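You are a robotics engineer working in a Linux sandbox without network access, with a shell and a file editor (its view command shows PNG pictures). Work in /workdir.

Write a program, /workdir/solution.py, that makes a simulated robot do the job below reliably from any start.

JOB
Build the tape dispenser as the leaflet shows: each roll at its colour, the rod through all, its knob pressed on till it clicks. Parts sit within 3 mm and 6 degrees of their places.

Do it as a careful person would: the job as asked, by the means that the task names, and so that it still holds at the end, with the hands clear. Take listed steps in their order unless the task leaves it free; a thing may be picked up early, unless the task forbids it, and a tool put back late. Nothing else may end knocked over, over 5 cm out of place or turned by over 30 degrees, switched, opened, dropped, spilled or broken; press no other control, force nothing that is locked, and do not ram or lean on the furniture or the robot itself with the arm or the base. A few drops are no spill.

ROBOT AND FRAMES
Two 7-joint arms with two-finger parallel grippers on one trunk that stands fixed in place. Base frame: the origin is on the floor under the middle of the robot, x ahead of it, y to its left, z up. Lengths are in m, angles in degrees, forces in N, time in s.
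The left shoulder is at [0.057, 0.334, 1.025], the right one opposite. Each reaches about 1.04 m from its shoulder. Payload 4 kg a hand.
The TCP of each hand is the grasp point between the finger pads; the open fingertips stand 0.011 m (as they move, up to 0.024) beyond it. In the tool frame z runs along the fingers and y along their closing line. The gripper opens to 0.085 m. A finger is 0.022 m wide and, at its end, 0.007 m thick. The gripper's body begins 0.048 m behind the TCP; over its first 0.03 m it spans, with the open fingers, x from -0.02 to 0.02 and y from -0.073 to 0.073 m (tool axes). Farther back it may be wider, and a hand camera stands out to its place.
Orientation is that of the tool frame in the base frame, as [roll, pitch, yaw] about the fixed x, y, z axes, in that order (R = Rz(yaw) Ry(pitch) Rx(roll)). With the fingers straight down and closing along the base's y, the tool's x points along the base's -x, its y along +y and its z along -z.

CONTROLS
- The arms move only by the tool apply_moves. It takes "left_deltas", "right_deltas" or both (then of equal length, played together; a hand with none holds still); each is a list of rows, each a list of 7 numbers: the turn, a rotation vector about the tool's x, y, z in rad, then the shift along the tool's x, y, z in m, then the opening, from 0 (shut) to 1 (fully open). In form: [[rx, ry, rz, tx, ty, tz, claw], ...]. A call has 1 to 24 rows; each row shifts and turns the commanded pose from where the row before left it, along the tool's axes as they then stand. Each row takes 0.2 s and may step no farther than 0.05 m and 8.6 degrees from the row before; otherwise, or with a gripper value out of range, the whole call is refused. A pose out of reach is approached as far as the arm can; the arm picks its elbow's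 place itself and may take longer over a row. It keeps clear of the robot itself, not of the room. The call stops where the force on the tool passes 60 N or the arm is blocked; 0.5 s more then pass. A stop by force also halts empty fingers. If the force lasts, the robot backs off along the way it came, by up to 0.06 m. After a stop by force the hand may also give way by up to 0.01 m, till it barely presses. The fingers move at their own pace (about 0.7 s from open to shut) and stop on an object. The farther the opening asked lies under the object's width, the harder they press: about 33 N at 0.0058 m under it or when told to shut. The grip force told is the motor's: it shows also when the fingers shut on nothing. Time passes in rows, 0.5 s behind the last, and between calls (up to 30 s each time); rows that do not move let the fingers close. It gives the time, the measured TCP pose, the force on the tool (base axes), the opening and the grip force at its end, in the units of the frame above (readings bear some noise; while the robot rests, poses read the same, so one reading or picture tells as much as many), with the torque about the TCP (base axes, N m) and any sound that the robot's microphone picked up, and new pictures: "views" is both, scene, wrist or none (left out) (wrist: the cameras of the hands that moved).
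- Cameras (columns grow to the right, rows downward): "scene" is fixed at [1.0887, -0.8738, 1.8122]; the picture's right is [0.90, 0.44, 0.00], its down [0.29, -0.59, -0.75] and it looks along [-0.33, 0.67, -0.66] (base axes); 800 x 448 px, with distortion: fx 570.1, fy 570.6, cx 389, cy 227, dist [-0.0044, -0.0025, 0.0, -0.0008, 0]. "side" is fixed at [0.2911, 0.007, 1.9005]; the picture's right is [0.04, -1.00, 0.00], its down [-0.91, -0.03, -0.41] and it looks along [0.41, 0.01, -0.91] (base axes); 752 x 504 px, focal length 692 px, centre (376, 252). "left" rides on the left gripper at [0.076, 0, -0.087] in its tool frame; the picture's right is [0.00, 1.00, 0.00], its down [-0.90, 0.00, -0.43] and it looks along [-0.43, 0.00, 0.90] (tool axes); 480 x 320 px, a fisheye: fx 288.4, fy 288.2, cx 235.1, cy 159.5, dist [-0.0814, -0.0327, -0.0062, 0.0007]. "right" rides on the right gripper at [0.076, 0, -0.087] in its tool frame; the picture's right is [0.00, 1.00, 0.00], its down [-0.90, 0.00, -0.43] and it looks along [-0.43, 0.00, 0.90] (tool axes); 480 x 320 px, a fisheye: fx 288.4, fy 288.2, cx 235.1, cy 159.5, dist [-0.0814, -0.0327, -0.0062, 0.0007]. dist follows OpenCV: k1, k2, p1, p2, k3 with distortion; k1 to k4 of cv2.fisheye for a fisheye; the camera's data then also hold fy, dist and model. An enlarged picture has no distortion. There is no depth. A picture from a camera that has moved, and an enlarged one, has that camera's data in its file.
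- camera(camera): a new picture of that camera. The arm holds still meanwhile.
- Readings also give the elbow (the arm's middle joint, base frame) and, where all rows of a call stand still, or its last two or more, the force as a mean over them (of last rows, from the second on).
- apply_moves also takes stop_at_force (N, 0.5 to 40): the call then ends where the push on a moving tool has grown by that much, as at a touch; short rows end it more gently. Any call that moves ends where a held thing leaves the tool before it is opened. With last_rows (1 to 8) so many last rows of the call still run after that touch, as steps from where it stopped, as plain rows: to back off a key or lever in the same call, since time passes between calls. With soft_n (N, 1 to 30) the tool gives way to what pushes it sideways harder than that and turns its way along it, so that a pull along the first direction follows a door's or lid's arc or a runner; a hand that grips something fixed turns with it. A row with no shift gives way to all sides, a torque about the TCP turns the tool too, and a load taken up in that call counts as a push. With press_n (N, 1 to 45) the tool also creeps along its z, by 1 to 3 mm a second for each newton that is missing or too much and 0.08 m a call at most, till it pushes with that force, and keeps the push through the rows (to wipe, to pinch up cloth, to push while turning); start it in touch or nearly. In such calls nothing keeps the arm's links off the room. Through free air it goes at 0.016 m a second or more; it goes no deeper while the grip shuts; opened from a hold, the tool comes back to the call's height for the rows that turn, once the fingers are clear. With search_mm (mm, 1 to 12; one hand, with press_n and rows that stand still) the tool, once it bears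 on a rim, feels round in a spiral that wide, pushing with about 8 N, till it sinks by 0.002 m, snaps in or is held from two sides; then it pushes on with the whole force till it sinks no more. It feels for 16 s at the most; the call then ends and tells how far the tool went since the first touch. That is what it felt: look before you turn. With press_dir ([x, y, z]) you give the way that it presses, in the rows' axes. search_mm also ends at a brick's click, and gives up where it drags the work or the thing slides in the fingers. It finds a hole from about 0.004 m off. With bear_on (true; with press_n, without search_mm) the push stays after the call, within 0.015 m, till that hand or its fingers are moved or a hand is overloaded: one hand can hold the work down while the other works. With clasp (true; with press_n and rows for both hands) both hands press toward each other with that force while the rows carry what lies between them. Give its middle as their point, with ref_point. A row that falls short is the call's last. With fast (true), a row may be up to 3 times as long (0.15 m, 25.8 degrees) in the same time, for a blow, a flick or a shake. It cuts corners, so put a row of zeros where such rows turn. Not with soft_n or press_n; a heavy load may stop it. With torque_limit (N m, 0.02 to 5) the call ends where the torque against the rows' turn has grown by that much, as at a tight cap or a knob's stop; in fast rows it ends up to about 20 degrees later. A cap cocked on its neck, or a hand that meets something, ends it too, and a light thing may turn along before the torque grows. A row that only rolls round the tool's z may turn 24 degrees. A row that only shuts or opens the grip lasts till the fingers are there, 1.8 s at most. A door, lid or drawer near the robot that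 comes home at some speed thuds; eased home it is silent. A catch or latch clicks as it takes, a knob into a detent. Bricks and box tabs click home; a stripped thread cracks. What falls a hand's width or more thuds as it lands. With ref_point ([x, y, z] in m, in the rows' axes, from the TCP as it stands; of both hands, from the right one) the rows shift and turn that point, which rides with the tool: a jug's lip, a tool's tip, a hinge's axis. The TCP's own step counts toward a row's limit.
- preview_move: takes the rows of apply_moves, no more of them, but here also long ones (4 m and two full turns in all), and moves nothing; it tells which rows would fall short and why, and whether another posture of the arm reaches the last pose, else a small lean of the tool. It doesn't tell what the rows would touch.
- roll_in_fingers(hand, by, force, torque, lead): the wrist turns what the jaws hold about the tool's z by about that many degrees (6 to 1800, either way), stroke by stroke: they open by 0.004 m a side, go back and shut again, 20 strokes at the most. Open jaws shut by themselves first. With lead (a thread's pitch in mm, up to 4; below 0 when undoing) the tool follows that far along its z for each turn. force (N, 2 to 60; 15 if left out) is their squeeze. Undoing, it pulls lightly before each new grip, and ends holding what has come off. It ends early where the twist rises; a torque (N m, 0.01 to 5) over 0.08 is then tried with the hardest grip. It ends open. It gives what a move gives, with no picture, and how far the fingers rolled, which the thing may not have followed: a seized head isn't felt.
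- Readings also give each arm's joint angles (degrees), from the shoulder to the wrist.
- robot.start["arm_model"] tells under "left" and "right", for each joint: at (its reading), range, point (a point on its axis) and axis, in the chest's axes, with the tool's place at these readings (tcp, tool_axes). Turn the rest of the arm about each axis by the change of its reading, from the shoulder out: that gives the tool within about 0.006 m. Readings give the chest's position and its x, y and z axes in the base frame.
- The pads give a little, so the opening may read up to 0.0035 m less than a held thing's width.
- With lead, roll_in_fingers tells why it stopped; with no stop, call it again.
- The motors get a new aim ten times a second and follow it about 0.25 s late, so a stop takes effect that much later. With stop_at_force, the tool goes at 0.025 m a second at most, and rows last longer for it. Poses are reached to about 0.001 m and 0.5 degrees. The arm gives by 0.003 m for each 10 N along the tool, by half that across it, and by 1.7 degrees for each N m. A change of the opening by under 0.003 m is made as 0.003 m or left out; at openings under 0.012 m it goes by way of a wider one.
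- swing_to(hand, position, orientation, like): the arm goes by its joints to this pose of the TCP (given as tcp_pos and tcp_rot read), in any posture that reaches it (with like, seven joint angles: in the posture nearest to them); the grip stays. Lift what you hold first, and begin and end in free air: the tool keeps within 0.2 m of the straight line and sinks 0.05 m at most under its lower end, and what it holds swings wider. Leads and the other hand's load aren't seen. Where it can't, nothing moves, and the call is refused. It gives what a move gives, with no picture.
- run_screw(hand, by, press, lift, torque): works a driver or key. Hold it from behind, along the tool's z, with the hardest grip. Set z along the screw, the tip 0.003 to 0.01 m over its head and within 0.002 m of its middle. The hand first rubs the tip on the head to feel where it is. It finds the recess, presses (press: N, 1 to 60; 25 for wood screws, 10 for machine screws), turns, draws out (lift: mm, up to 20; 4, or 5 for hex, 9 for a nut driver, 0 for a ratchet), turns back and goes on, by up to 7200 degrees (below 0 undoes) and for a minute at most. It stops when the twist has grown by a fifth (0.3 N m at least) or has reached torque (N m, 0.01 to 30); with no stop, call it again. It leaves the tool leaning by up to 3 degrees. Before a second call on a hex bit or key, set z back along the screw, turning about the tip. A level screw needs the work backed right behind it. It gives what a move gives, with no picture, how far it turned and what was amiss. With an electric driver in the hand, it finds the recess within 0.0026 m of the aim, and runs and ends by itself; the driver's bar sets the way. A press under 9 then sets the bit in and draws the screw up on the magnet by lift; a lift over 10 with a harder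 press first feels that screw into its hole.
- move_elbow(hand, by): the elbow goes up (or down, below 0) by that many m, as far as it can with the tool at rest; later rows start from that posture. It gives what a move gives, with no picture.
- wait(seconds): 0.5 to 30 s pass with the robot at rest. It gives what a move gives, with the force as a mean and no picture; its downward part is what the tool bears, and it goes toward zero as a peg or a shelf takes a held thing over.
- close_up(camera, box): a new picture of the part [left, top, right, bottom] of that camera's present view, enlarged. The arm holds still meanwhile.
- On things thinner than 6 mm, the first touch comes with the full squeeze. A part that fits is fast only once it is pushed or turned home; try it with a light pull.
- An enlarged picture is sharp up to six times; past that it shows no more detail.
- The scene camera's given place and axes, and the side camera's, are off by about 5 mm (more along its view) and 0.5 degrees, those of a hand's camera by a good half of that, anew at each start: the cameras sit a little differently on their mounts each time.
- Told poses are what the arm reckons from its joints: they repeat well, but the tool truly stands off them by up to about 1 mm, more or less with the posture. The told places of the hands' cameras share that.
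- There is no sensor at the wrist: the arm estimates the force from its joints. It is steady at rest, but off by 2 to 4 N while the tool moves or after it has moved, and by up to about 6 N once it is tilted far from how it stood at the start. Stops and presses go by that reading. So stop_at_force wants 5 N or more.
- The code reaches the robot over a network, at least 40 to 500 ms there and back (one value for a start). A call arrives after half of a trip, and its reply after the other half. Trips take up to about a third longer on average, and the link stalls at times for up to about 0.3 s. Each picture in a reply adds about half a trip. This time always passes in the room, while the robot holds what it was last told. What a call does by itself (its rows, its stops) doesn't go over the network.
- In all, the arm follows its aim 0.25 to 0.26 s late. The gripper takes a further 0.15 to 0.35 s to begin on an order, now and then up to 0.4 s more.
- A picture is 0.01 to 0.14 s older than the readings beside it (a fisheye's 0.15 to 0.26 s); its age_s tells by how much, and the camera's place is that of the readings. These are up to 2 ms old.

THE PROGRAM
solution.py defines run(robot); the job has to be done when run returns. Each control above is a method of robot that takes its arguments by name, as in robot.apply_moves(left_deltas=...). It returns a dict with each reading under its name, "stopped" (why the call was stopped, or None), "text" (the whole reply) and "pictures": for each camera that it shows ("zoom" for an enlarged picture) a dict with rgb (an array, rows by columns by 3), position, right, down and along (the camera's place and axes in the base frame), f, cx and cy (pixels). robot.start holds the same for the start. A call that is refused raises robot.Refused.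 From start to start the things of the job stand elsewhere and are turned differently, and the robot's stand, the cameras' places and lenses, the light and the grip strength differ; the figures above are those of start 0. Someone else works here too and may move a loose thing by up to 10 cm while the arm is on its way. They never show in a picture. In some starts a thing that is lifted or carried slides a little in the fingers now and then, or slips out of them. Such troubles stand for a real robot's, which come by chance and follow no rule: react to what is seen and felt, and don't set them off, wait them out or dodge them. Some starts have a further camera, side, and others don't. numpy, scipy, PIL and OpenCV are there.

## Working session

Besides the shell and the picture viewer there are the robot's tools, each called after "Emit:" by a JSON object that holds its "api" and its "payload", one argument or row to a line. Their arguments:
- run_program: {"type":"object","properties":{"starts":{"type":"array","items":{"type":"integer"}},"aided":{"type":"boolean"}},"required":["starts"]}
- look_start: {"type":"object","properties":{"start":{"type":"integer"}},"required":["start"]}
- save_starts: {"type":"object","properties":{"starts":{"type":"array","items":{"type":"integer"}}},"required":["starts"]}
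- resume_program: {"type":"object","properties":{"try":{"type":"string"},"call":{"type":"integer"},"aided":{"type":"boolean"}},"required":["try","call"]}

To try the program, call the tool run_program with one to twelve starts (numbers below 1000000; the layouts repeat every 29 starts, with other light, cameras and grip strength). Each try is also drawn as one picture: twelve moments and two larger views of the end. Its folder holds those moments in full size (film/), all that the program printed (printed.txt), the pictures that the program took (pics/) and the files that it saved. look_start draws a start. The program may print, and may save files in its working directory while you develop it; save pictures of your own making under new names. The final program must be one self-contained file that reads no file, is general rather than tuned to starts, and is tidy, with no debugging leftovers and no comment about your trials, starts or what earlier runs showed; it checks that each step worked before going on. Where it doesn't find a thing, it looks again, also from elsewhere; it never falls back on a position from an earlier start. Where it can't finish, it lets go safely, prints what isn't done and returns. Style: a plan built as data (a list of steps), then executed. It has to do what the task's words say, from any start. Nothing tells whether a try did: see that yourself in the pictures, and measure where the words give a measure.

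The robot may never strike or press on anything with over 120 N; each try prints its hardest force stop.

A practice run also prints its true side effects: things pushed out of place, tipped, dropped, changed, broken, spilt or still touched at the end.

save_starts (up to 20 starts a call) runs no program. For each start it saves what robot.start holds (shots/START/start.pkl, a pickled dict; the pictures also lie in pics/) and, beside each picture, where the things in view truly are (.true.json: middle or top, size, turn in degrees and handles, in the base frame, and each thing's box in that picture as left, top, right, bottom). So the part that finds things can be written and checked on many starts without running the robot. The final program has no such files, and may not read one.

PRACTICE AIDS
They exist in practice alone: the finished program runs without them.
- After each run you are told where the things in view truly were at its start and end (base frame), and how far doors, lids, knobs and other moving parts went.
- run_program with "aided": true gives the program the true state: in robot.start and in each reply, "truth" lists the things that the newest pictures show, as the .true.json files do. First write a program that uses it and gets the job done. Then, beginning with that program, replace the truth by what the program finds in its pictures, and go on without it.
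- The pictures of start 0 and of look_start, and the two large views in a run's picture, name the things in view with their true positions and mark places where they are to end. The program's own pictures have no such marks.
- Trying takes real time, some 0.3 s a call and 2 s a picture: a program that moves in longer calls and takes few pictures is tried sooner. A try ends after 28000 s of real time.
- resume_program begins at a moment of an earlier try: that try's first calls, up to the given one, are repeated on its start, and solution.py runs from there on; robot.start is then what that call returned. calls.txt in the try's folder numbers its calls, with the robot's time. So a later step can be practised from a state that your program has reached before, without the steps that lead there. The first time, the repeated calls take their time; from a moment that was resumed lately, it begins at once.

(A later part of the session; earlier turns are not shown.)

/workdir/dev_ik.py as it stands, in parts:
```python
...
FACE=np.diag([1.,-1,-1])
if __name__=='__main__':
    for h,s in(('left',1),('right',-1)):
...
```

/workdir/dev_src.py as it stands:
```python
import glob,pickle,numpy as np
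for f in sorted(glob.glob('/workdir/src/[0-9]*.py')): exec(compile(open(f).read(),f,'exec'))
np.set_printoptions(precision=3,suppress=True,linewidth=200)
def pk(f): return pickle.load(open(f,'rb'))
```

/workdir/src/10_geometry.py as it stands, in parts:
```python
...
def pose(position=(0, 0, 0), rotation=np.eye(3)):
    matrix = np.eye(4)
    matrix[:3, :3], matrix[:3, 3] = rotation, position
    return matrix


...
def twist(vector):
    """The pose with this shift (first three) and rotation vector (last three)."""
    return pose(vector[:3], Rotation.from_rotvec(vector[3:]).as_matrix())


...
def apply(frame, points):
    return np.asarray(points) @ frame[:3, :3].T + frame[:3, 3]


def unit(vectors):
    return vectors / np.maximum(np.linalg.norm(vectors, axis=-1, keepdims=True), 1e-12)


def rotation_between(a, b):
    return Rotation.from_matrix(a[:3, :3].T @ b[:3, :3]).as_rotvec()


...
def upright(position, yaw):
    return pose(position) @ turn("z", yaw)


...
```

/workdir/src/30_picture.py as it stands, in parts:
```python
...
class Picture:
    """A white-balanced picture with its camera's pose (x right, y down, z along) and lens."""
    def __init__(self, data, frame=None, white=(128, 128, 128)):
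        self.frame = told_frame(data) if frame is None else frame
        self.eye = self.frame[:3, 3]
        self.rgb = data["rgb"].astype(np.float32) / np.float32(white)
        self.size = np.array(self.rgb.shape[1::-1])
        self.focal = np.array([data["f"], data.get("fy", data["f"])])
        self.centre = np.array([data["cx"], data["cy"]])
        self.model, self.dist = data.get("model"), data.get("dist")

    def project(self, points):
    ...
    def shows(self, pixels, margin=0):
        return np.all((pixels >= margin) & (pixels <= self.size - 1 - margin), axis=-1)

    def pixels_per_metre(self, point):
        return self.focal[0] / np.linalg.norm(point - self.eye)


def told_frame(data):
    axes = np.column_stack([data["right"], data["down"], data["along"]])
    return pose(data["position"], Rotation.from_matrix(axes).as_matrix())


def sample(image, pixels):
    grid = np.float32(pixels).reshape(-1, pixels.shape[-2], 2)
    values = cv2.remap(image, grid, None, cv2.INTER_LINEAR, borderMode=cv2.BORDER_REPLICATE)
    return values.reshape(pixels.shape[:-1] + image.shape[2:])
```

View /workdir/tmp/a.png

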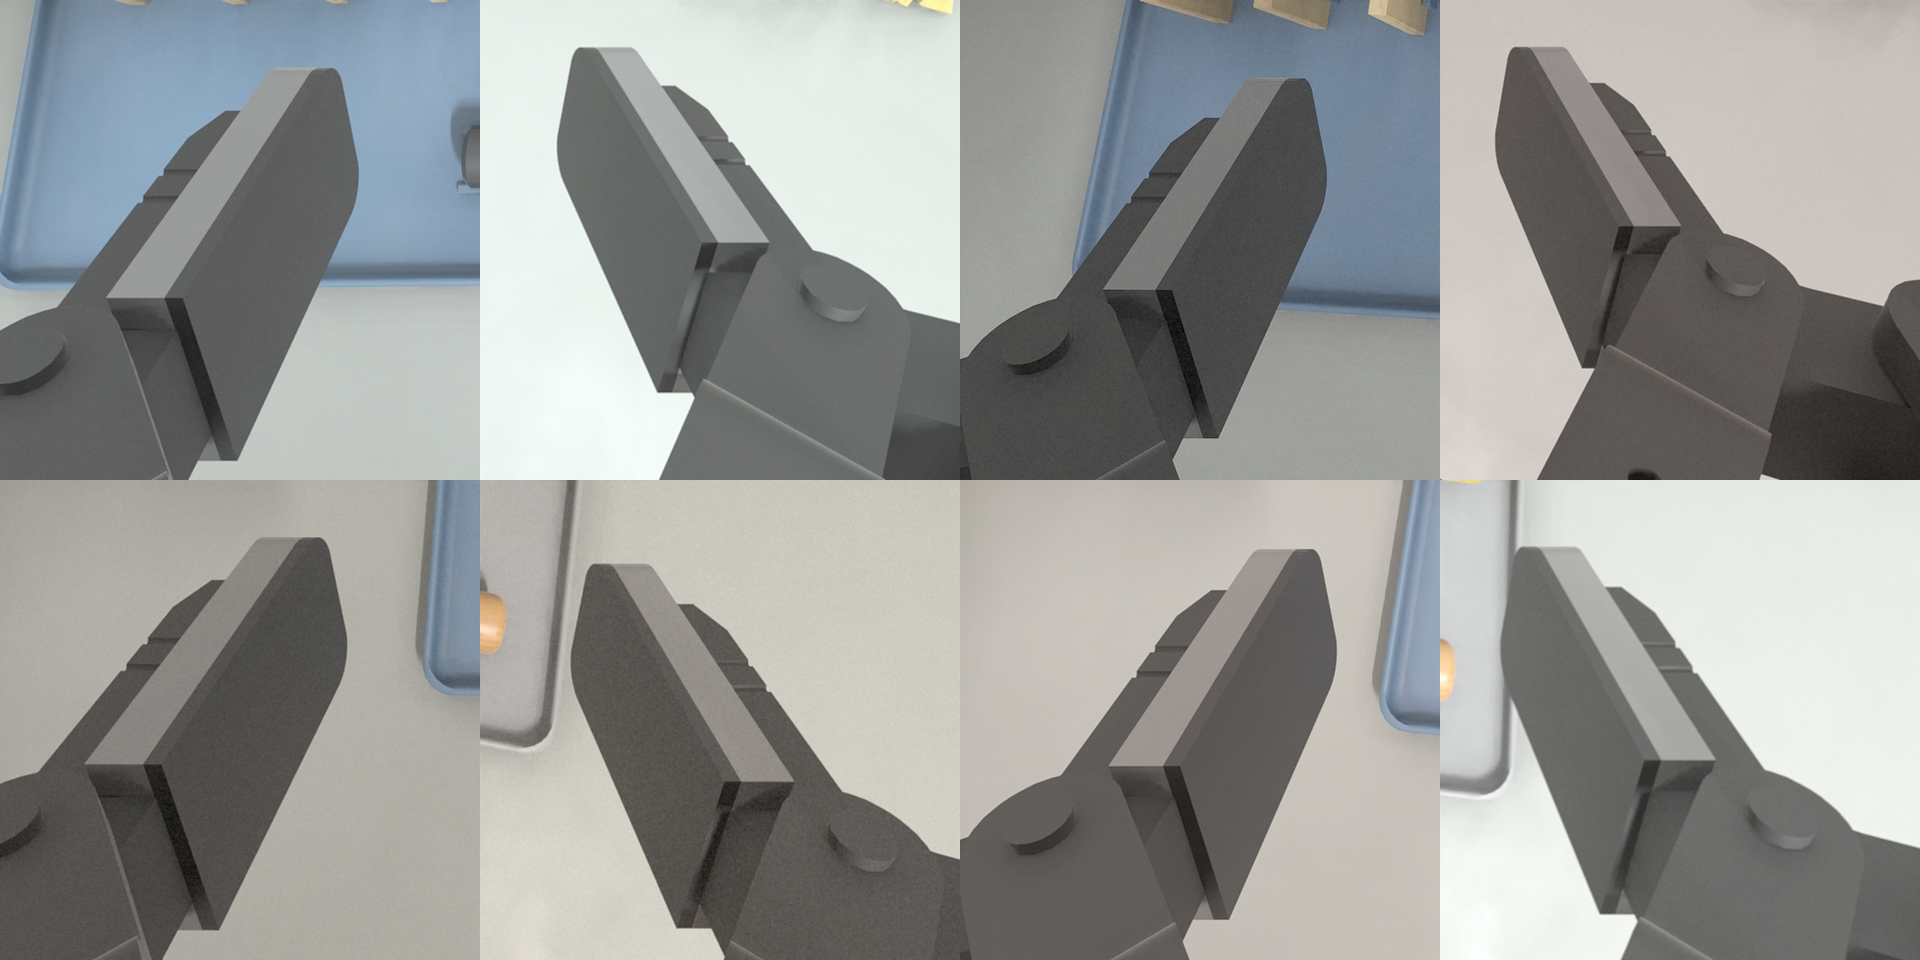

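```bash
cd /workdir; sed -i 's/self.centre = np.array(\[data\["cx"\], data\["cy"\]\])/self.centre = np.array([data["cx"], data["cy"]]) - 0.5/' src/30_picture.py
cat > src/34_fit.py <<'E'
# ---------------------------------------------------------------- fitting outlines to pictures

@dataclass
class Piece:
    """A convex piece of a thing, and how an edge of it looks: edge(inside colour, outside colour)."""
    vertices: np.ndarray
    edge: object
    wanted: object = None
    hides: bool = True


@dataclass
class Fit:
    frame: np.ndarray
    share: float      # part of the outline in view on which an edge was found
    count: int


def outline(vertices, eye, spacing):
    """Points on the silhouette of a convex piece as seen from the eye, with their tangents."""
    along = unit(vertices.mean(0) - eye)
    across = unit(np.cross(along, np.eye(3)[np.argmin(abs(along))]))
    local = (vertices - eye) @ np.column_stack([across, np.cross(along, across), along])
    flat = local[:, :2] / np.maximum(local[:, 2:], 1e-3)
    ring = cv2.convexHull(np.float32(flat * 1000), returnPoints=False).ravel()
    starts, sides = vertices[ring], vertices[np.roll(ring, -1)] - vertices[ring]
    seen = np.linalg.norm(flat[np.roll(ring, -1)] - flat[ring], axis=1) * local[:, 2].mean()
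    ends = np.cumsum(seen)
    places = np.arange(spacing / 2, ends[-1], spacing)
    side = np.searchsorted(ends, places)
    part = 1 - (ends[side] - places) / seen[side]
    return starts[side] + sides[side] * part[:, None], unit(sides[side])


def hidden(points, eye, vertices, grown=0.0):
    """Which points lie behind or inside a convex solid, as seen from the eye."""
    planes = ConvexHull(vertices).equations
    near = planes[:, :3] @ eye + planes[:, 3] - grown
    far = points @ planes[:, :3].T + planes[:, 3] - grown
    with np.errstate(divide="ignore", invalid="ignore"):
        cut = near / (near - far)
    enter = np.where((near > 0) & (far <= 0), cut, 0).max(1)
    leave = np.where((near <= 0) & (far > 0), cut, 1).min(1)
    return ~((near > 0) & (far > 0)).any(1) & (enter < leave)


def find_edges(picture, pixels, normals, edge, reach):
    """The best edge within reach (pixels) along each outward normal: its offset, and whether there is one."""
    step = max(reach / 14, 0.7)
    offsets = np.arange(-np.ceil(reach / step) - 4, np.ceil(reach / step) + 5) * step
    lines = pixels[:, None] + normals[:, None] * offsets[:, None]
    tangents = normals[:, None, ::-1] * (1, -1)
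    colours = np.mean([sample(picture.rgb, lines + tangents * k) for k in (-2, -1, 0, 1, 2)], axis=0)
    inside = (colours[:, :-8] + colours[:, 1:-7]) / 2
    outside = (colours[:, 7:-1] + colours[:, 8:]) / 2
    change = outside - inside
    steep = np.linalg.norm(colours[:, 5:-3] - colours[:, 3:-5], axis=2)
    sharp = steep / (np.linalg.norm(change, axis=2) + 0.05)
    score = edge(inside, outside) * np.clip(sharp, 0, 1)
    best = np.argmax(score * (1 - 0.35 * (offsets[4:-4] / offsets[-5])**2), axis=1)
    rows = np.arange(len(pixels))[:, None]
    window = best[:, None] + np.arange(1, 7)
    rise = np.einsum("nkc,nc->nk", np.diff(colours, axis=1)[rows, window], change[rows[:, 0], best])
    rise = np.maximum(rise, 0)**2 + 1e-12
    found = ((offsets[window] + step / 2) * rise).sum(1) / rise.sum(1)
    return found, score[rows[:, 0], best] > 0.12


def edge_matches(picture, pieces, frame, reach, obstacles):
    """For the outline points in view (in the thing's frame): normal, edge position along it, and validity."""
    eye = apply(inv(frame), picture.eye)
    solids = [apply(inv(frame), vertices) for vertices in obstacles]
    matches = []
    for piece in pieces:
        middle = apply(frame, piece.vertices.mean(0))
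        scale = picture.pixels_per_metre(middle)
        points, tangents = outline(piece.vertices, eye, max(0.0012, 3 / scale))
        pixels = picture.project(apply(frame, points))
        keep = picture.shows(pixels, 5)
        if piece.wanted:
            keep &= piece.wanted(points)
        for other in pieces:
            if other is not piece and other.hides:
                keep &= ~hidden(points, eye, other.vertices, -0.0003)
        for vertices in solids:
            keep &= ~hidden(points, eye, vertices, 0.001)
        if not keep.any():
            continue
        points, tangents, pixels = points[keep], tangents[keep], pixels[keep]
        normals = unit(picture.project(apply(frame, points + 1e-4 * tangents)) - pixels)[:, ::-1] * (1, -1)
        inward = picture.project(apply(frame, points + 0.01 * (piece.vertices.mean(0) - points))) - pixels
        normals *= -np.sign((normals * inward).sum(1, keepdims=True))
        offsets, valid = find_edges(picture, pixels, normals, piece.edge, max(reach * scale, 1.5))
        matches.append((points, normals, (pixels * normals).sum(1) + offsets, valid))
    return [np.concatenate(column) for column in zip(*matches)] if matches else None


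def fit_pose(pictures, pieces, guess, freedom, reaches=(0.006, 0.003, 0.0015, 0.0008), obstacles=()):
    """Moves a thing's pose until its outline lies on the pictures' edges.

    freedom: how far it may be off the guess, along (m) and about (degrees) its own x, y and z."""
    spread = np.r_[freedom[:3], np.radians(freedom[3:])]
    free = spread > 0

    def placed(values):
        vector = np.zeros(6)
        vector[free] = values * spread[free]
        return guess @ twist(vector)

    def misses(values, matches):
        frame = placed(values)
        return np.concatenate([((picture.project(apply(frame, points)) * normals).sum(1) - edges) / scale
                               for picture, scale, points, normals, edges, _ in matches])

    values, valid, errors = np.zeros(free.sum()), np.zeros(0, bool), np.zeros(0)
    for reach in reaches:
        frame, matches = placed(values), []
        for picture in pictures:
            match = edge_matches(picture, pieces, frame, reach, obstacles)
            if match:
                matches.append((picture, picture.pixels_per_metre(frame[:3, 3]), *match))
        valid = np.concatenate([match[-1] for match in matches] + [np.zeros(0, bool)])
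        if valid.sum() < 8:
            return Fit(guess, 0.0, 0)
        noise = reach / 4

        def cost(values):
            scaled = misses(values, matches)[valid] / noise
            return np.r_[np.sign(scaled) * np.sqrt(np.log1p(scaled**2)), values]

        values = least_squares(cost, values, diff_step=None, max_nfev=25).x
        errors = abs(misses(values, matches))
    tolerance = max(0.0005, 1.2 / min(match[1] for match in matches))
    good = valid & (errors < tolerance)
    return Fit(placed(values), good.mean(), int(good.sum()))


E
cat > dev_draw.py <<'E'
from dev_src import *
def draw(picture,pieces,frame,obstacles=(),reach=0.001,up=1,img=None,gain=128):
    if img is None:
        img=np.clip(picture.rgb*gain,0,255).astype(np.uint8)[...,::-1].copy()
        if up!=1: img=cv2.resize(img,None,fx=up,fy=up,interpolation=cv2.INTER_CUBIC)
    m=edge_matches(picture,pieces,frame,reach,obstacles)
    if m:
        pts,n,e,v=m;px=picture.project(apply(frame,pts));d=e-(px*n).sum(1);sc=picture.pixels_per_metre(frame[:3,3])
        for p,dd,vv in zip(px,d,v):
            c=(0,0,255) if not vv else (0,255,0) if abs(dd)<max(0.0005*sc,1.2) else (255,0,255)
            cv2.circle(img,tuple(int(round(x*16)) for x in (p+.5)*up-.5),16,c,-1,cv2.LINE_AA,4)
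    return img
def sheet(ims,cols,name='tmp/a.png',labels=None):
    h=max(i.shape[0] for i in ims); w=max(i.shape[1] for i in ims)
    ims=[cv2.copyMakeBorder(i,0,h-i.shape[0],0,w-i.shape[1],0) for i in ims]
    if labels:
        for i,l in zip(ims,labels): cv2.putText(i,str(l),(3,14),0,0.5,(0,255,255),1)
    while len(ims)%cols: ims.append(np.zeros((h,w,3),np.uint8))
    cv2.imwrite('/workdir/'+name,np.vstack([np.hstack(ims[i:i+cols]) for i in range(0,len(ims),cols)]))
def vec(T): return np.r_[T[:3,3]*1e3,np.degrees(Rotation.from_matrix(T[:3,:3]).as_rotvec())]
E
cat > t_fing.py <<'E'
from dev_draw import *
NOM=pose((0.0763,0,-0.0867),Rotation.from_euler('zxy',[90,0,-25.5],degrees=True).as_matrix())
def darker(i,o):
    a,b=i.mean(-1),o.mean(-1)
    return np.clip(np.linalg.norm(o-i,axis=-1)/(a+b+0.05),0,0.6)*(b>a)*np.clip((b-0.3)/0.15,0,1)*2
def pads(P,w=0.0853):
    hw,tip,rad,th,ln,dy=P
    a=np.linspace(0,np.pi/2,8)
    prof=np.vstack([np.c_[s*(hw-rad+rad*np.cos(a)),tip-rad+rad*np.sin(a)] for s in(1,-1)]+[[[hw,tip-ln],[-hw,tip-ln]]])
    out=[]
    for s in(1,-1):
        V=np.vstack([np.c_[prof[:,0],np.full(len(prof),s*(w/2+dy+t)),prof[:,1]] for t in(0,th)])
        out.append(Piece(V,darker,lambda p:((p[:,0]<0.005)&(abs(p[:,1])<w/2+dy+0.0015)&((p[:,2]>tip-ln+0.001)|(p[:,0]<-hw+0.0002)))|(p[:,2]>tip-0.009)))
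    return out
def pics(s,h):
    o=pk(f'runs/006_start{s}/o{h}.pkl');white=np.median(o['rgb'][20:240].reshape(-1,3),0)
    return [Picture(pk(f'runs/006_start{s}/f{i}{h}.pkl'),np.eye(4),white) for i in(0,1)],o['w']
if __name__=='__main__':
    P=np.array([0.011,0.011,0.005,0.007,0.0375,0])
    data=[(s,h,*pics(s,h)) for s in (1,2,4,7,10,22) for h in('left','right')]
    for it in range(3):
        fits=[fit_pose(p,pads(P,w),inv(NOM),(0.004,0.004,0.004,0.5,0.5,0.5),(0.007,0.005,0.002,0.001,0.0005,0.0003)) for s,h,p,w in data]
        # joint shape refinement
        def res(x,show=False):
            Q=P+x[:6]*1e-3*[1,0,1,1,1,1];r=[]
            for k,((s,h,p,w),f) in enumerate(zip(data,fits)):
                F=f.frame@twist(x[6+6*k:12+6*k]*[1e-3,1e-3,1e-3,.01,.01,.01])
                for pic,(px,n) in zip(p,obs[k]):
                    V=np.vstack([q.vertices for q in pads(Q,w)]);U=pic.project(apply(F,V))
                    U=U[:len(U)//2] if pic is p[1] else U[len(U)//2:]
                    E=ConvexHull(U).equations
                    r.append((px@E[:,:2].T+E[:,2]).max(1)/0.5)
                r.append(vec(NOM@F)[3:]/0.3*3)
            return np.concatenate(r+[x[:6]*0.3])
        obs=[]
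        for (s,h,p,w),f in zip(data,fits):
            o=[]
            for pic in p:
                pts,n,e,v=edge_matches(pic,pads(P,w),f.frame,0.0006,());px=pic.project(apply(f.frame,pts));px=px+n*(e-(px*n).sum(1))[:,None];o.append((px[v],n[v]))
            obs.append(o)
        r=least_squares(res,np.zeros(6+6*len(data)),loss='cauchy',max_nfev=12)
        P=P+r.x[:6]*1e-3*[1,0,1,1,1,1];print(P*1e3,np.median(abs(r.fun))*0.5)
    A=[]
    for (s,h,p,w) in data:
        f=fit_pose(p,pads(P,w),inv(NOM),(0.004,0.004,0.004,0.5,0.5,0.5),(0.007,0.005,0.002,0.001,0.0005,0.0003));M=inv(f.frame)
        A.append(np.r_[(M[:3,3]-NOM[:3,3])*1e3,np.degrees(NOM[:3,:3]@rotation_between(NOM,M))]);print(s,h,w,A[-1],f.share,f.count)
    print(np.mean(A,0),np.std(A,0))
    sheet([draw(pic,pads(P,w),f.frame,gain=200) for pic in p],2)
E
time python3 t_fing.py
```

```text
[11.496 11.     5.139  6.957 39.3    2.131] 0.0525426421554922
[11.91  11.     5.323  7.205 40.706  3.742] 0.04859013929996703
[12.286 11.     5.491  7.434 41.987  5.202] 0.04501911435808381
1 left 0.0852 [ 5.922  0.247 -5.886 -0.159 -0.025 -0.225] 1.0 111
1 right 0.0852 [  7.62    0.224 -13.92    0.031  -0.07    0.006] 0.9158878504672897 98
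2 left 0.0851 [ 13.087   2.535 -12.723   0.045  -0.116  -0.382] 1.0 108
2 right 0.0851 [ 11.379   0.845 -16.29   -0.031   0.217  -0.173] 0.5137614678899083 56
4 left 0.0853 [ 4.203  2.043 -5.818  0.039 -0.012 -0.222] 1.0 110
4 right 0.0853 [11.915 -0.202 -8.999  0.306 -0.478  0.205] 0.9814814814814815 106
7 left 0.0851 [  9.535   0.059 -10.243  -0.099  -0.229   0.005] 1.0 108
7 right 0.0851 [ 6.802  4.597 -8.785  0.031  0.211  0.018] 0.9181818181818182 101
10 left 0.0853 [  9.283   1.406 -12.064   0.109  -0.124  -0.118] 1.0 108
10 right 0.0853 [ 2.398  0.595  2.578 -0.425 -0.952  0.379] 0.41904761904761906 44
22 left 0.0851 [  9.855  -3.204 -10.019  -0.143   0.059  -0.341] 0.9351851851851852 101
22 right 0.0851 [ 10.875   0.142 -16.168  -0.13    0.061  -0.151] 0.8888888888888888 96
[ 8.573  0.774 -9.861 -0.035 -0.121 -0.083] [3.11  1.78  4.997 0.171 0.309 0.21 ]
real	0m16.409s
user	0m18.063s
sys	0m0.292s
```

View /workdir/tmp/a.png

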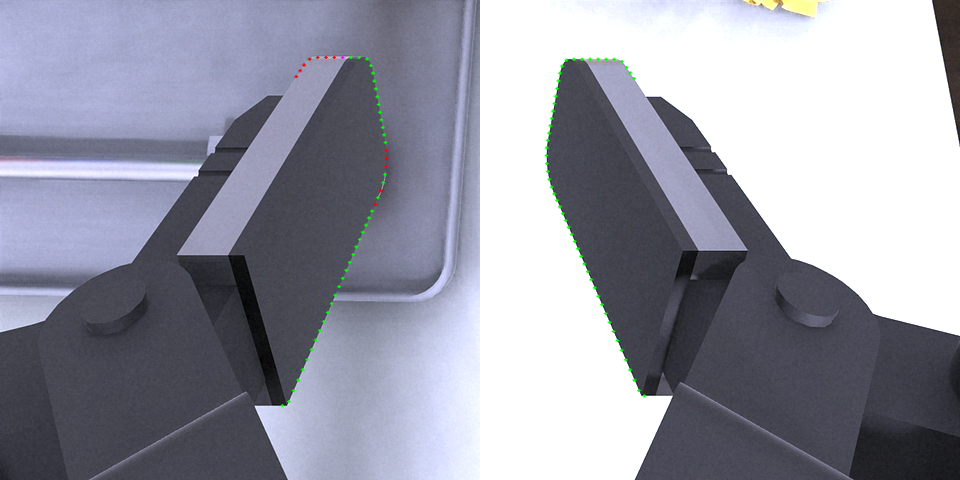

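```bash
cd /workdir; sed -i 's/\*\[1,0,1,1,1,1\]/*[0,0,1,1,0,1]/g; s/range(3):/range(2):/; s/(0.007,0.005,0.002/(0.008,0.007,0.004,0.002/g' t_fing.py; python3 t_fing.py
cat > t_col.py <<'E'
from dev_draw import *
from t_fing import NOM
for s in (1,2,4,7,10,22):
  for h in ('left','right'):
    o=pk(f'runs/006_start{s}/o{h}.pkl');white=np.median(o['rgb'][20:240].reshape(-1,3),0)
    p=pk(f'runs/006_start{s}/bz0{h}.pkl');pic=Picture(p,None,white)
    b=[t for t in p['truth'] if t['name']=='dispenser base']
    if not b: continue
    b=b[0];B=upright(b['centre'],b['yaw']+90)
    P=apply(B,[[-0.045,0.066-0.033*i,0.012] for i in range(5)]+[[0.045,0,0.012],[0.07,0,-0.012]])
    c=sample(cv2.blur(pic.rgb,(3,3)),pic.project(P)[None])[0]
    hsv=cv2.cvtColor(c[None],cv2.COLOR_RGB2HSV)[0]
    print(s,h[0],white,' | '.join('%3.0f %.2f %.2f'%tuple(x) for x in hsv))
E
python3 t_col.py
```

```text
[11.    11.     4.99   6.607 37.5    0.096] 0.05652588768173583
[11.    11.     4.989  6.607 37.5    0.098] 0.051367933772198615
1 left 0.0852 [-2.897  0.195  5.156 -0.164 -0.012 -0.235] 1.0 100
1 right 0.0852 [-1.415  0.219 -2.055  0.036 -0.033  0.013] 0.9090909090909091 90
2 left 0.0851 [ 3.482  2.25  -0.959  0.042 -0.095 -0.387] 1.0 98
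2 right 0.0851 [ 2.04   1.262 -8.027 -0.013  0.167  0.079] 0.9278350515463918 90
4 left 0.0853 [-4.435  1.828  5.192  0.039  0.014 -0.221] 1.0 99
4 right 0.0853 [ 2.443 -0.188  2.335  0.305 -0.448  0.202] 0.9693877551020408 95
7 left 0.0851 [ 0.28   0.061  1.234 -0.098 -0.187  0.009] 1.0 98
7 right 0.0851 [-2.133  4.102  2.563  0.031  0.234  0.016] 0.91 91
10 left 0.0853 [ 0.11   1.257 -0.374  0.112 -0.106 -0.119] 1.0 99
10 right 0.0853 [ 0.864 -3.788  1.873  0.137 -0.147 -0.088] 0.9292929292929293 92
22 left 0.0851 [ 0.559 -2.841  1.427 -0.141  0.11  -0.332] 0.9387755102040817 92
22 right 0.0851 [ 1.491  0.15  -4.045 -0.124  0.093 -0.141] 0.8865979381443299 86
[ 0.032  0.376  0.36   0.014 -0.034 -0.101] [2.24  2.026 3.619 0.129 0.175 0.166]
1 l [125. 127. 120.] 236 0.02 1.76 |   0 0.66 1.70 |  51 0.63 2.02 | 130 0.46 1.25 | 221 0.65 1.65 |  35 0.50 1.82 |  34 0.53 1.71
1 r [156. 160. 137.] 239 0.11 1.68 | 357 0.65 0.93 |  47 0.71 1.19 | 135 0.44 0.66 | 224 0.67 1.24 |  28 0.48 1.01 |  25 0.24 0.82
2 l [107. 106. 101.] 267 0.01 1.64 |   0 0.69 1.58 |  48 0.75 2.02 | 129 0.48 1.09 | 222 0.67 1.40 |  33 0.54 1.64 | 173 0.03 1.10
2 r [131. 119. 104.] 234 0.06 1.33 | 360 0.67 0.86 |  46 0.74 1.14 | 129 0.44 0.59 | 224 0.67 1.08 |  30 0.50 0.96 | 205 0.02 0.58
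4 l [98. 94. 91.]  52 0.06 1.86 |   2 0.70 1.83 |  48 0.77 2.32 | 122 0.45 1.25 | 220 0.63 1.54 |  36 0.55 2.14 |  34 0.57 2.03
4 r [145. 136. 116.] 240 0.07 1.48 | 359 0.66 0.92 |  46 0.74 1.20 | 129 0.43 0.62 | 224 0.65 0.85 |  31 0.52 1.14 | 210 0.04 0.78
7 l [143. 134. 129.]  45 0.06 1.28 |   2 0.69 1.37 |  48 0.76 1.66 | 123 0.45 0.91 | 221 0.62 1.09 |  34 0.57 1.47 |  48 0.09 0.98
7 r [164. 163. 152.] 246 0.02 1.39 |   1 0.66 0.91 |  47 0.74 1.16 | 127 0.44 0.63 | 222 0.65 1.07 |  32 0.52 0.99 |  32 0.34 0.88
10 l [126. 120. 114.] 169 0.02 2.05 |   1 0.68 1.68 |  51 0.72 2.01 | 124 0.43 1.19 | 222 0.63 1.38 |  34 0.54 1.76 |  34 0.43 1.60
10 r [143. 141. 129.] 264 0.04 1.29 |   0 0.70 0.77 |  45 0.76 0.95 | 127 0.44 0.48 | 223 0.66 0.69 |  29 0.54 0.77 |  69 0.01 0.53
22 l [119. 119. 105.] 238 0.08 2.04 | 359 0.65 1.53 |  49 0.68 1.88 | 135 0.43 1.13 | 223 0.64 1.57 |  33 0.49 1.64 | 217 0.08 1.12
22 r [128. 133. 110.] 247 0.16 2.29 | 358 0.71 1.59 |  49 0.71 1.97 | 138 0.46 0.78 | 225 0.68 1.17 |  30 0.46 1.61 | 231 0.13 1.16
```

```bash
cd /workdir; cat > dev_shape.py <<'E'
from dev_draw import *
def refine_shape(make,P,mask,data,freedom,iters=2,reach=(0.005,0.003,0.0015,0.0008),wprior=0.3,ereach=0.0008):
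    """data: list of (pictures, guess[, obstacles]); returns P, fits"""
    free=np.array(freedom)>0;spread=np.r_[freedom[:3],np.radians(freedom[3:])];nf=free.sum();mask=np.array(mask,float);n=len(P)
    for it in range(iters):
        fits=[fit_pose(d[0],make(P),d[1],freedom,reach,d[2] if len(d)>2 else ()) for d in data]
        obs=[]
        for d,f in zip(data,fits):
            o=[];pcs=make(P)
            for pic in d[0]:
                for j,pc in enumerate(pcs):
                    others=[apply(f.frame,q.vertices) for q in pcs if q is not pc and q.hides]
                    m=edge_matches(pic,[pc],f.frame,ereach,list(d[2] if len(d)>2 else ())+([] if not pc.hides else others))
                    if m is None: continue
                    pts,nn,e,v=m;px=pic.project(apply(f.frame,pts));px=px+nn*(e-(px*nn).sum(1))[:,None];o.append((pic,j,px[v]))
            obs.append(o)
        def res(x):
            pcs=make(P+x[:n]*1e-3*mask);r=[]
            for k,(f,o) in enumerate(zip(fits,obs)):
                v=np.zeros(6);v[free]=x[n+nf*k:n+nf*(k+1)]*spread[free];F=f.frame@twist(v)
                for pic,j,px in o:
                    E=ConvexHull(pic.project(apply(F,pcs[j].vertices))).equations
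                    r.append((px@E[:,:2].T+E[:,2]).max(1)/0.5)
            return np.concatenate(r+[x[:n]*wprior,x[n:]])
        r=least_squares(res,np.zeros(n+nf*len(data)),loss='cauchy',max_nfev=10)
        P=P+r.x[:n]*1e-3*mask;print(P*1e3,'med px',np.median(abs(r.fun))*0.5)
    return P,[fit_pose(d[0],make(P),d[1],freedom,reach,d[2] if len(d)>2 else ()) for d in data]
def chroma(c):
    l=np.log(c+0.02);return np.stack([l[...,0]-l[...,1],l[...,2]-l[...,1]],-1)
def like(c,ref,r=0.5): return np.clip(1-np.linalg.norm(chroma(c)-ref,axis=-1)/r,0,1)
WOOD=(0.25,-0.5)
def woodin(i,o): return np.clip(like(i,WOOD)-like(o,WOOD),0,1)
def woodout(i,o): return woodin(o,i)
E
cat > t_base.py <<'E'
from dev_shape import *
from t_fing import NOM,pads,pics
PF=np.array([11,11,5,6.6,37.5,0.1])*1e-3
def base(P):
    L,W,H,pitch,ml,mw,mx,mz=P
    return [Piece(box((W,L,H),(0,0,H/2)),woodin,hides=False)]+[Piece(box((mw,ml,1e-5),(mx,pitch*(i-2),H+mz)),woodout,hides=False) for i in range(5)]
data=[];info=[]
for s in (1,2,4,7,10,22):
  for h in ('left','right'):
    p,w=pics(s,h);M=inv(fit_pose(p,pads(PF,w),inv(NOM),(0.004,0.004,0.004,0.5,0.5,0.5),(0.008,0.007,0.004,0.002,0.001,0.0005,0.0003)).frame)
    o=pk(f'runs/006_start{s}/o{h}.pkl');white=np.median(o['rgb'][20:240].reshape(-1,3),0)
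    for i in range(4):
        if h=='right' and s in(1,10,22): continue
        p=pk(f'runs/006_start{s}/bz{i}{h}.pkl');b=[t for t in pk(f'runs/006_start{s}/b{i}{h}.pkl')['truth'] if t['name']=='dispenser base'][0]
        B=upright(np.array(b['centre'])-[0,0,0.012],b['yaw']+90)
        data.append(([Picture(p,p['T']@M,white)],B));info.append((s,h,i,p,M,white))
P=np.array([208,104,24,33,24,10,-45,0.1])*1e-3
P,fits=refine_shape(base,P,[0,1,1,1,1,1,1,0],data[::3],(0.003,0.003,0.003,1,1,1))
pickle.dump((P,data,info),open('tmp/base.pkl','wb'))
ims=[];A={};
for d,(s,h,i,p,M,white) in zip(data,info):
    f=fit_pose(d[0],base(P),d[1],(0.003,0.003,0.003,1,1,1))
    f4=fit_pose(d[0],base(P),d[1],(0.003,0.003,0.003,0,0,1))
    g=fit_pose([Picture(p,told_frame(p)@inv(NOM)@M,white)],base(P),d[1],(0.003,0.003,0.003,0,0,1))
    a,b,c=vec(inv(d[1])@f.frame),vec(inv(d[1])@f4.frame),vec(inv(d[1])@g.frame)
    print(s,h[0],i,'tilt',a[3:5].round(2),'tcp',b[[0,1,2,5]].round(2),'cam',c[[0,1,2,5]].round(2),'%.2f'%f.share)
    if s==2 and h=='left': ims.append(draw(d[0][0],base(P),f.frame))
sheet(ims,2)
E
time python3 t_base.py
```

```text
[208.    104.072  23.864  33.742  24.098  12.129 -44.484   0.1  ] med px 0.09749077217622926
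[208.    104.194  23.055  34.608  24.175  12.117 -44.566   0.1  ] med px 0.06652644626758786
1 l 0 tilt [-0.   -0.04] tcp [ 0.73 -0.2   1.68  0.12] cam [ 1.63 -0.73  2.19  0.13] 0.88
1 l 1 tilt [-0.1  -0.04] tcp [ 0.54 -0.25  1.63  0.13] cam [ 1.64 -0.68  2.26  0.12] 0.95
1 l 2 tilt [-0.08 -0.27] tcp [ 0.86 -0.07  1.6   0.15] cam [ 1.58 -0.6   2.01  0.1 ] 0.99
1 l 3 tilt [ 0.02 -0.08] tcp [ 0.61 -0.1   2.01  0.1 ] cam [ 1.51 -0.41  2.09  0.11] 0.87
2 l 0 tilt [ 0.03 -0.16] tcp [ 0.39 -0.38  1.17  0.2 ] cam [-0.27 -0.52  1.32  0.23] 0.92
2 l 1 tilt [ 0.02 -0.06] tcp [ 0.45 -0.25  1.29  0.22] cam [-0.35 -0.47  1.44  0.19] 0.96
2 l 2 tilt [-0.06 -0.13] tcp [ 0.31 -0.18  1.03  0.18] cam [-0.18 -0.24  1.19  0.26] 1.00
2 l 3 tilt [ 0.01 -0.14] tcp [ 0.44 -0.33  1.21  0.23] cam [-0.08 -0.4   1.39  0.23] 0.98
2 r 0 tilt [-0.05  0.03] tcp [0.12 0.31 0.66 0.3 ] cam [0.1  1.18 0.71 0.32] 0.93
2 r 1 tilt [0.03 0.01] tcp [0.22 0.19 0.85 0.28] cam [0.33 0.99 0.46 0.3 ] 0.92
2 r 2 tilt [ 0.12 -0.05] tcp [0.31 0.06 0.96 0.28] cam [0.04 1.11 0.9  0.3 ] 1.00
2 r 3 tilt [-0.07 -0.05] tcp [ 0.61 -0.06  0.92  0.21] cam [0.33 1.16 0.73 0.3 ] 0.94
4 l 0 tilt [-0.02  0.07] tcp [-0.45 -0.58  1.09 -0.19] cam [ 0.25 -0.11  1.52 -0.16] 0.94
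4 l 1 tilt [0.01 0.09] tcp [-0.53 -0.16  1.   -0.12] cam [ 0.57 -0.09  0.86 -0.19] 0.97
4 l 2 tilt [-0.02 -0.15] tcp [-0.23 -0.2   1.04 -0.1 ] cam [ 0.16  0.11  1.67 -0.21] 1.00
4 l 3 tilt [ 0.03 -0.03] tcp [-0.18 -0.3   1.11 -0.09] cam [ 0.25 -0.02  1.53 -0.21] 1.00
4 r 0 tilt [0.05 0.12] tcp [-0.89 -0.02  0.2  -0.13] cam [-0.68 -1.67 -0.79 -0.21] 0.91
4 r 1 tilt [0.07 0.06] tcp [-0.46  0.03  0.2  -0.11] cam [-1.03 -1.56 -0.43 -0.18] 0.92
4 r 2 tilt [-0.03  0.06] tcp [-1.6  -0.16 -0.3  -0.1 ] cam [-1.3  -1.44 -0.65 -0.21] 1.00
4 r 3 tilt [-0.07  0.15] tcp [-1.01 -0.32  0.12 -0.21] cam [-1.23 -1.79 -0.25 -0.25] 0.91
7 l 0 tilt [-0.07 -0.06] tcp [ 0.3  -0.97  1.36 -0.16] cam [-0.57  0.05  1.52 -0.13] 0.93
7 l 1 tilt [-0.03  0.01] tcp [-0.02 -0.55  1.01 -0.15] cam [-0.54 -0.04  1.73 -0.12] 0.95
7 l 2 tilt [-0.16 -0.17] tcp [ 0.3  -0.81  1.49 -0.08] cam [-0.66 -0.15  1.96 -0.15] 1.00
7 l 3 tilt [-0.07 -0.05] tcp [-0.15 -1.06  1.03 -0.17] cam [-0.81 -0.25  1.53 -0.13] 1.00
7 r 0 tilt [-0.01 -0.04] tcp [-0.14 -0.24  1.07 -0.19] cam [ 1.12  0.3   1.04 -0.14] 0.93
7 r 1 tilt [ 0.07 -0.  ] tcp [-0.17  0.09  1.01 -0.05] cam [ 1.07  0.44  0.87 -0.11] 0.94
7 r 2 tilt [ 0.13 -0.31] tcp [-0.46  0.54  1.14 -0.06] cam [ 0.8   0.9   1.42 -0.09] 1.00
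7 r 3 tilt [-0.04 -0.11] tcp [-0.22 -0.17  1.1  -0.17] cam [ 1.19  0.4   0.76 -0.13] 0.91
10 l 0 tilt [0.13 0.06] tcp [ 0.52  0.64  1.31 -0.26] cam [ 1.71  1.47  1.66 -0.29] 0.93
10 l 1 tilt [0.08 0.02] tcp [ 0.68  0.85  1.78 -0.23] cam [ 2.13  1.59  2.43 -0.29] 0.98
10 l 2 tilt [ 0.15 -0.16] tcp [ 0.49  1.15  1.08 -0.21] cam [ 1.7   1.85  1.08 -0.24] 1.00
10 l 3 tilt [0.2  0.01] tcp [ 0.58  1.46  1.47 -0.15] cam [ 2.06  1.73  1.96 -0.27] 0.98
22 l 0 tilt [-0.05  0.07] tcp [-0.04  0.29 -0.19  0.52] cam [ 0.91  0.44 -0.12  0.6 ] 0.87
22 l 1 tilt [0.05 0.03] tcp [-0.34  0.9  -0.2   0.56] cam [0.68 1.18 0.19 0.57] 0.93
22 l 2 tilt [-0.15 -0.13] tcp [-0.27 -0.12 -0.15  0.56] cam [ 0.79 -0.18  0.43  0.54] 0.92
22 l 3 tilt [ 0.04 -0.03] tcp [-0.14  0.67 -0.07  0.54] cam [0.81 0.57 0.05 0.56] 0.86
real	0m18.336s
user	0m19.959s
sys	0m0.552s
```

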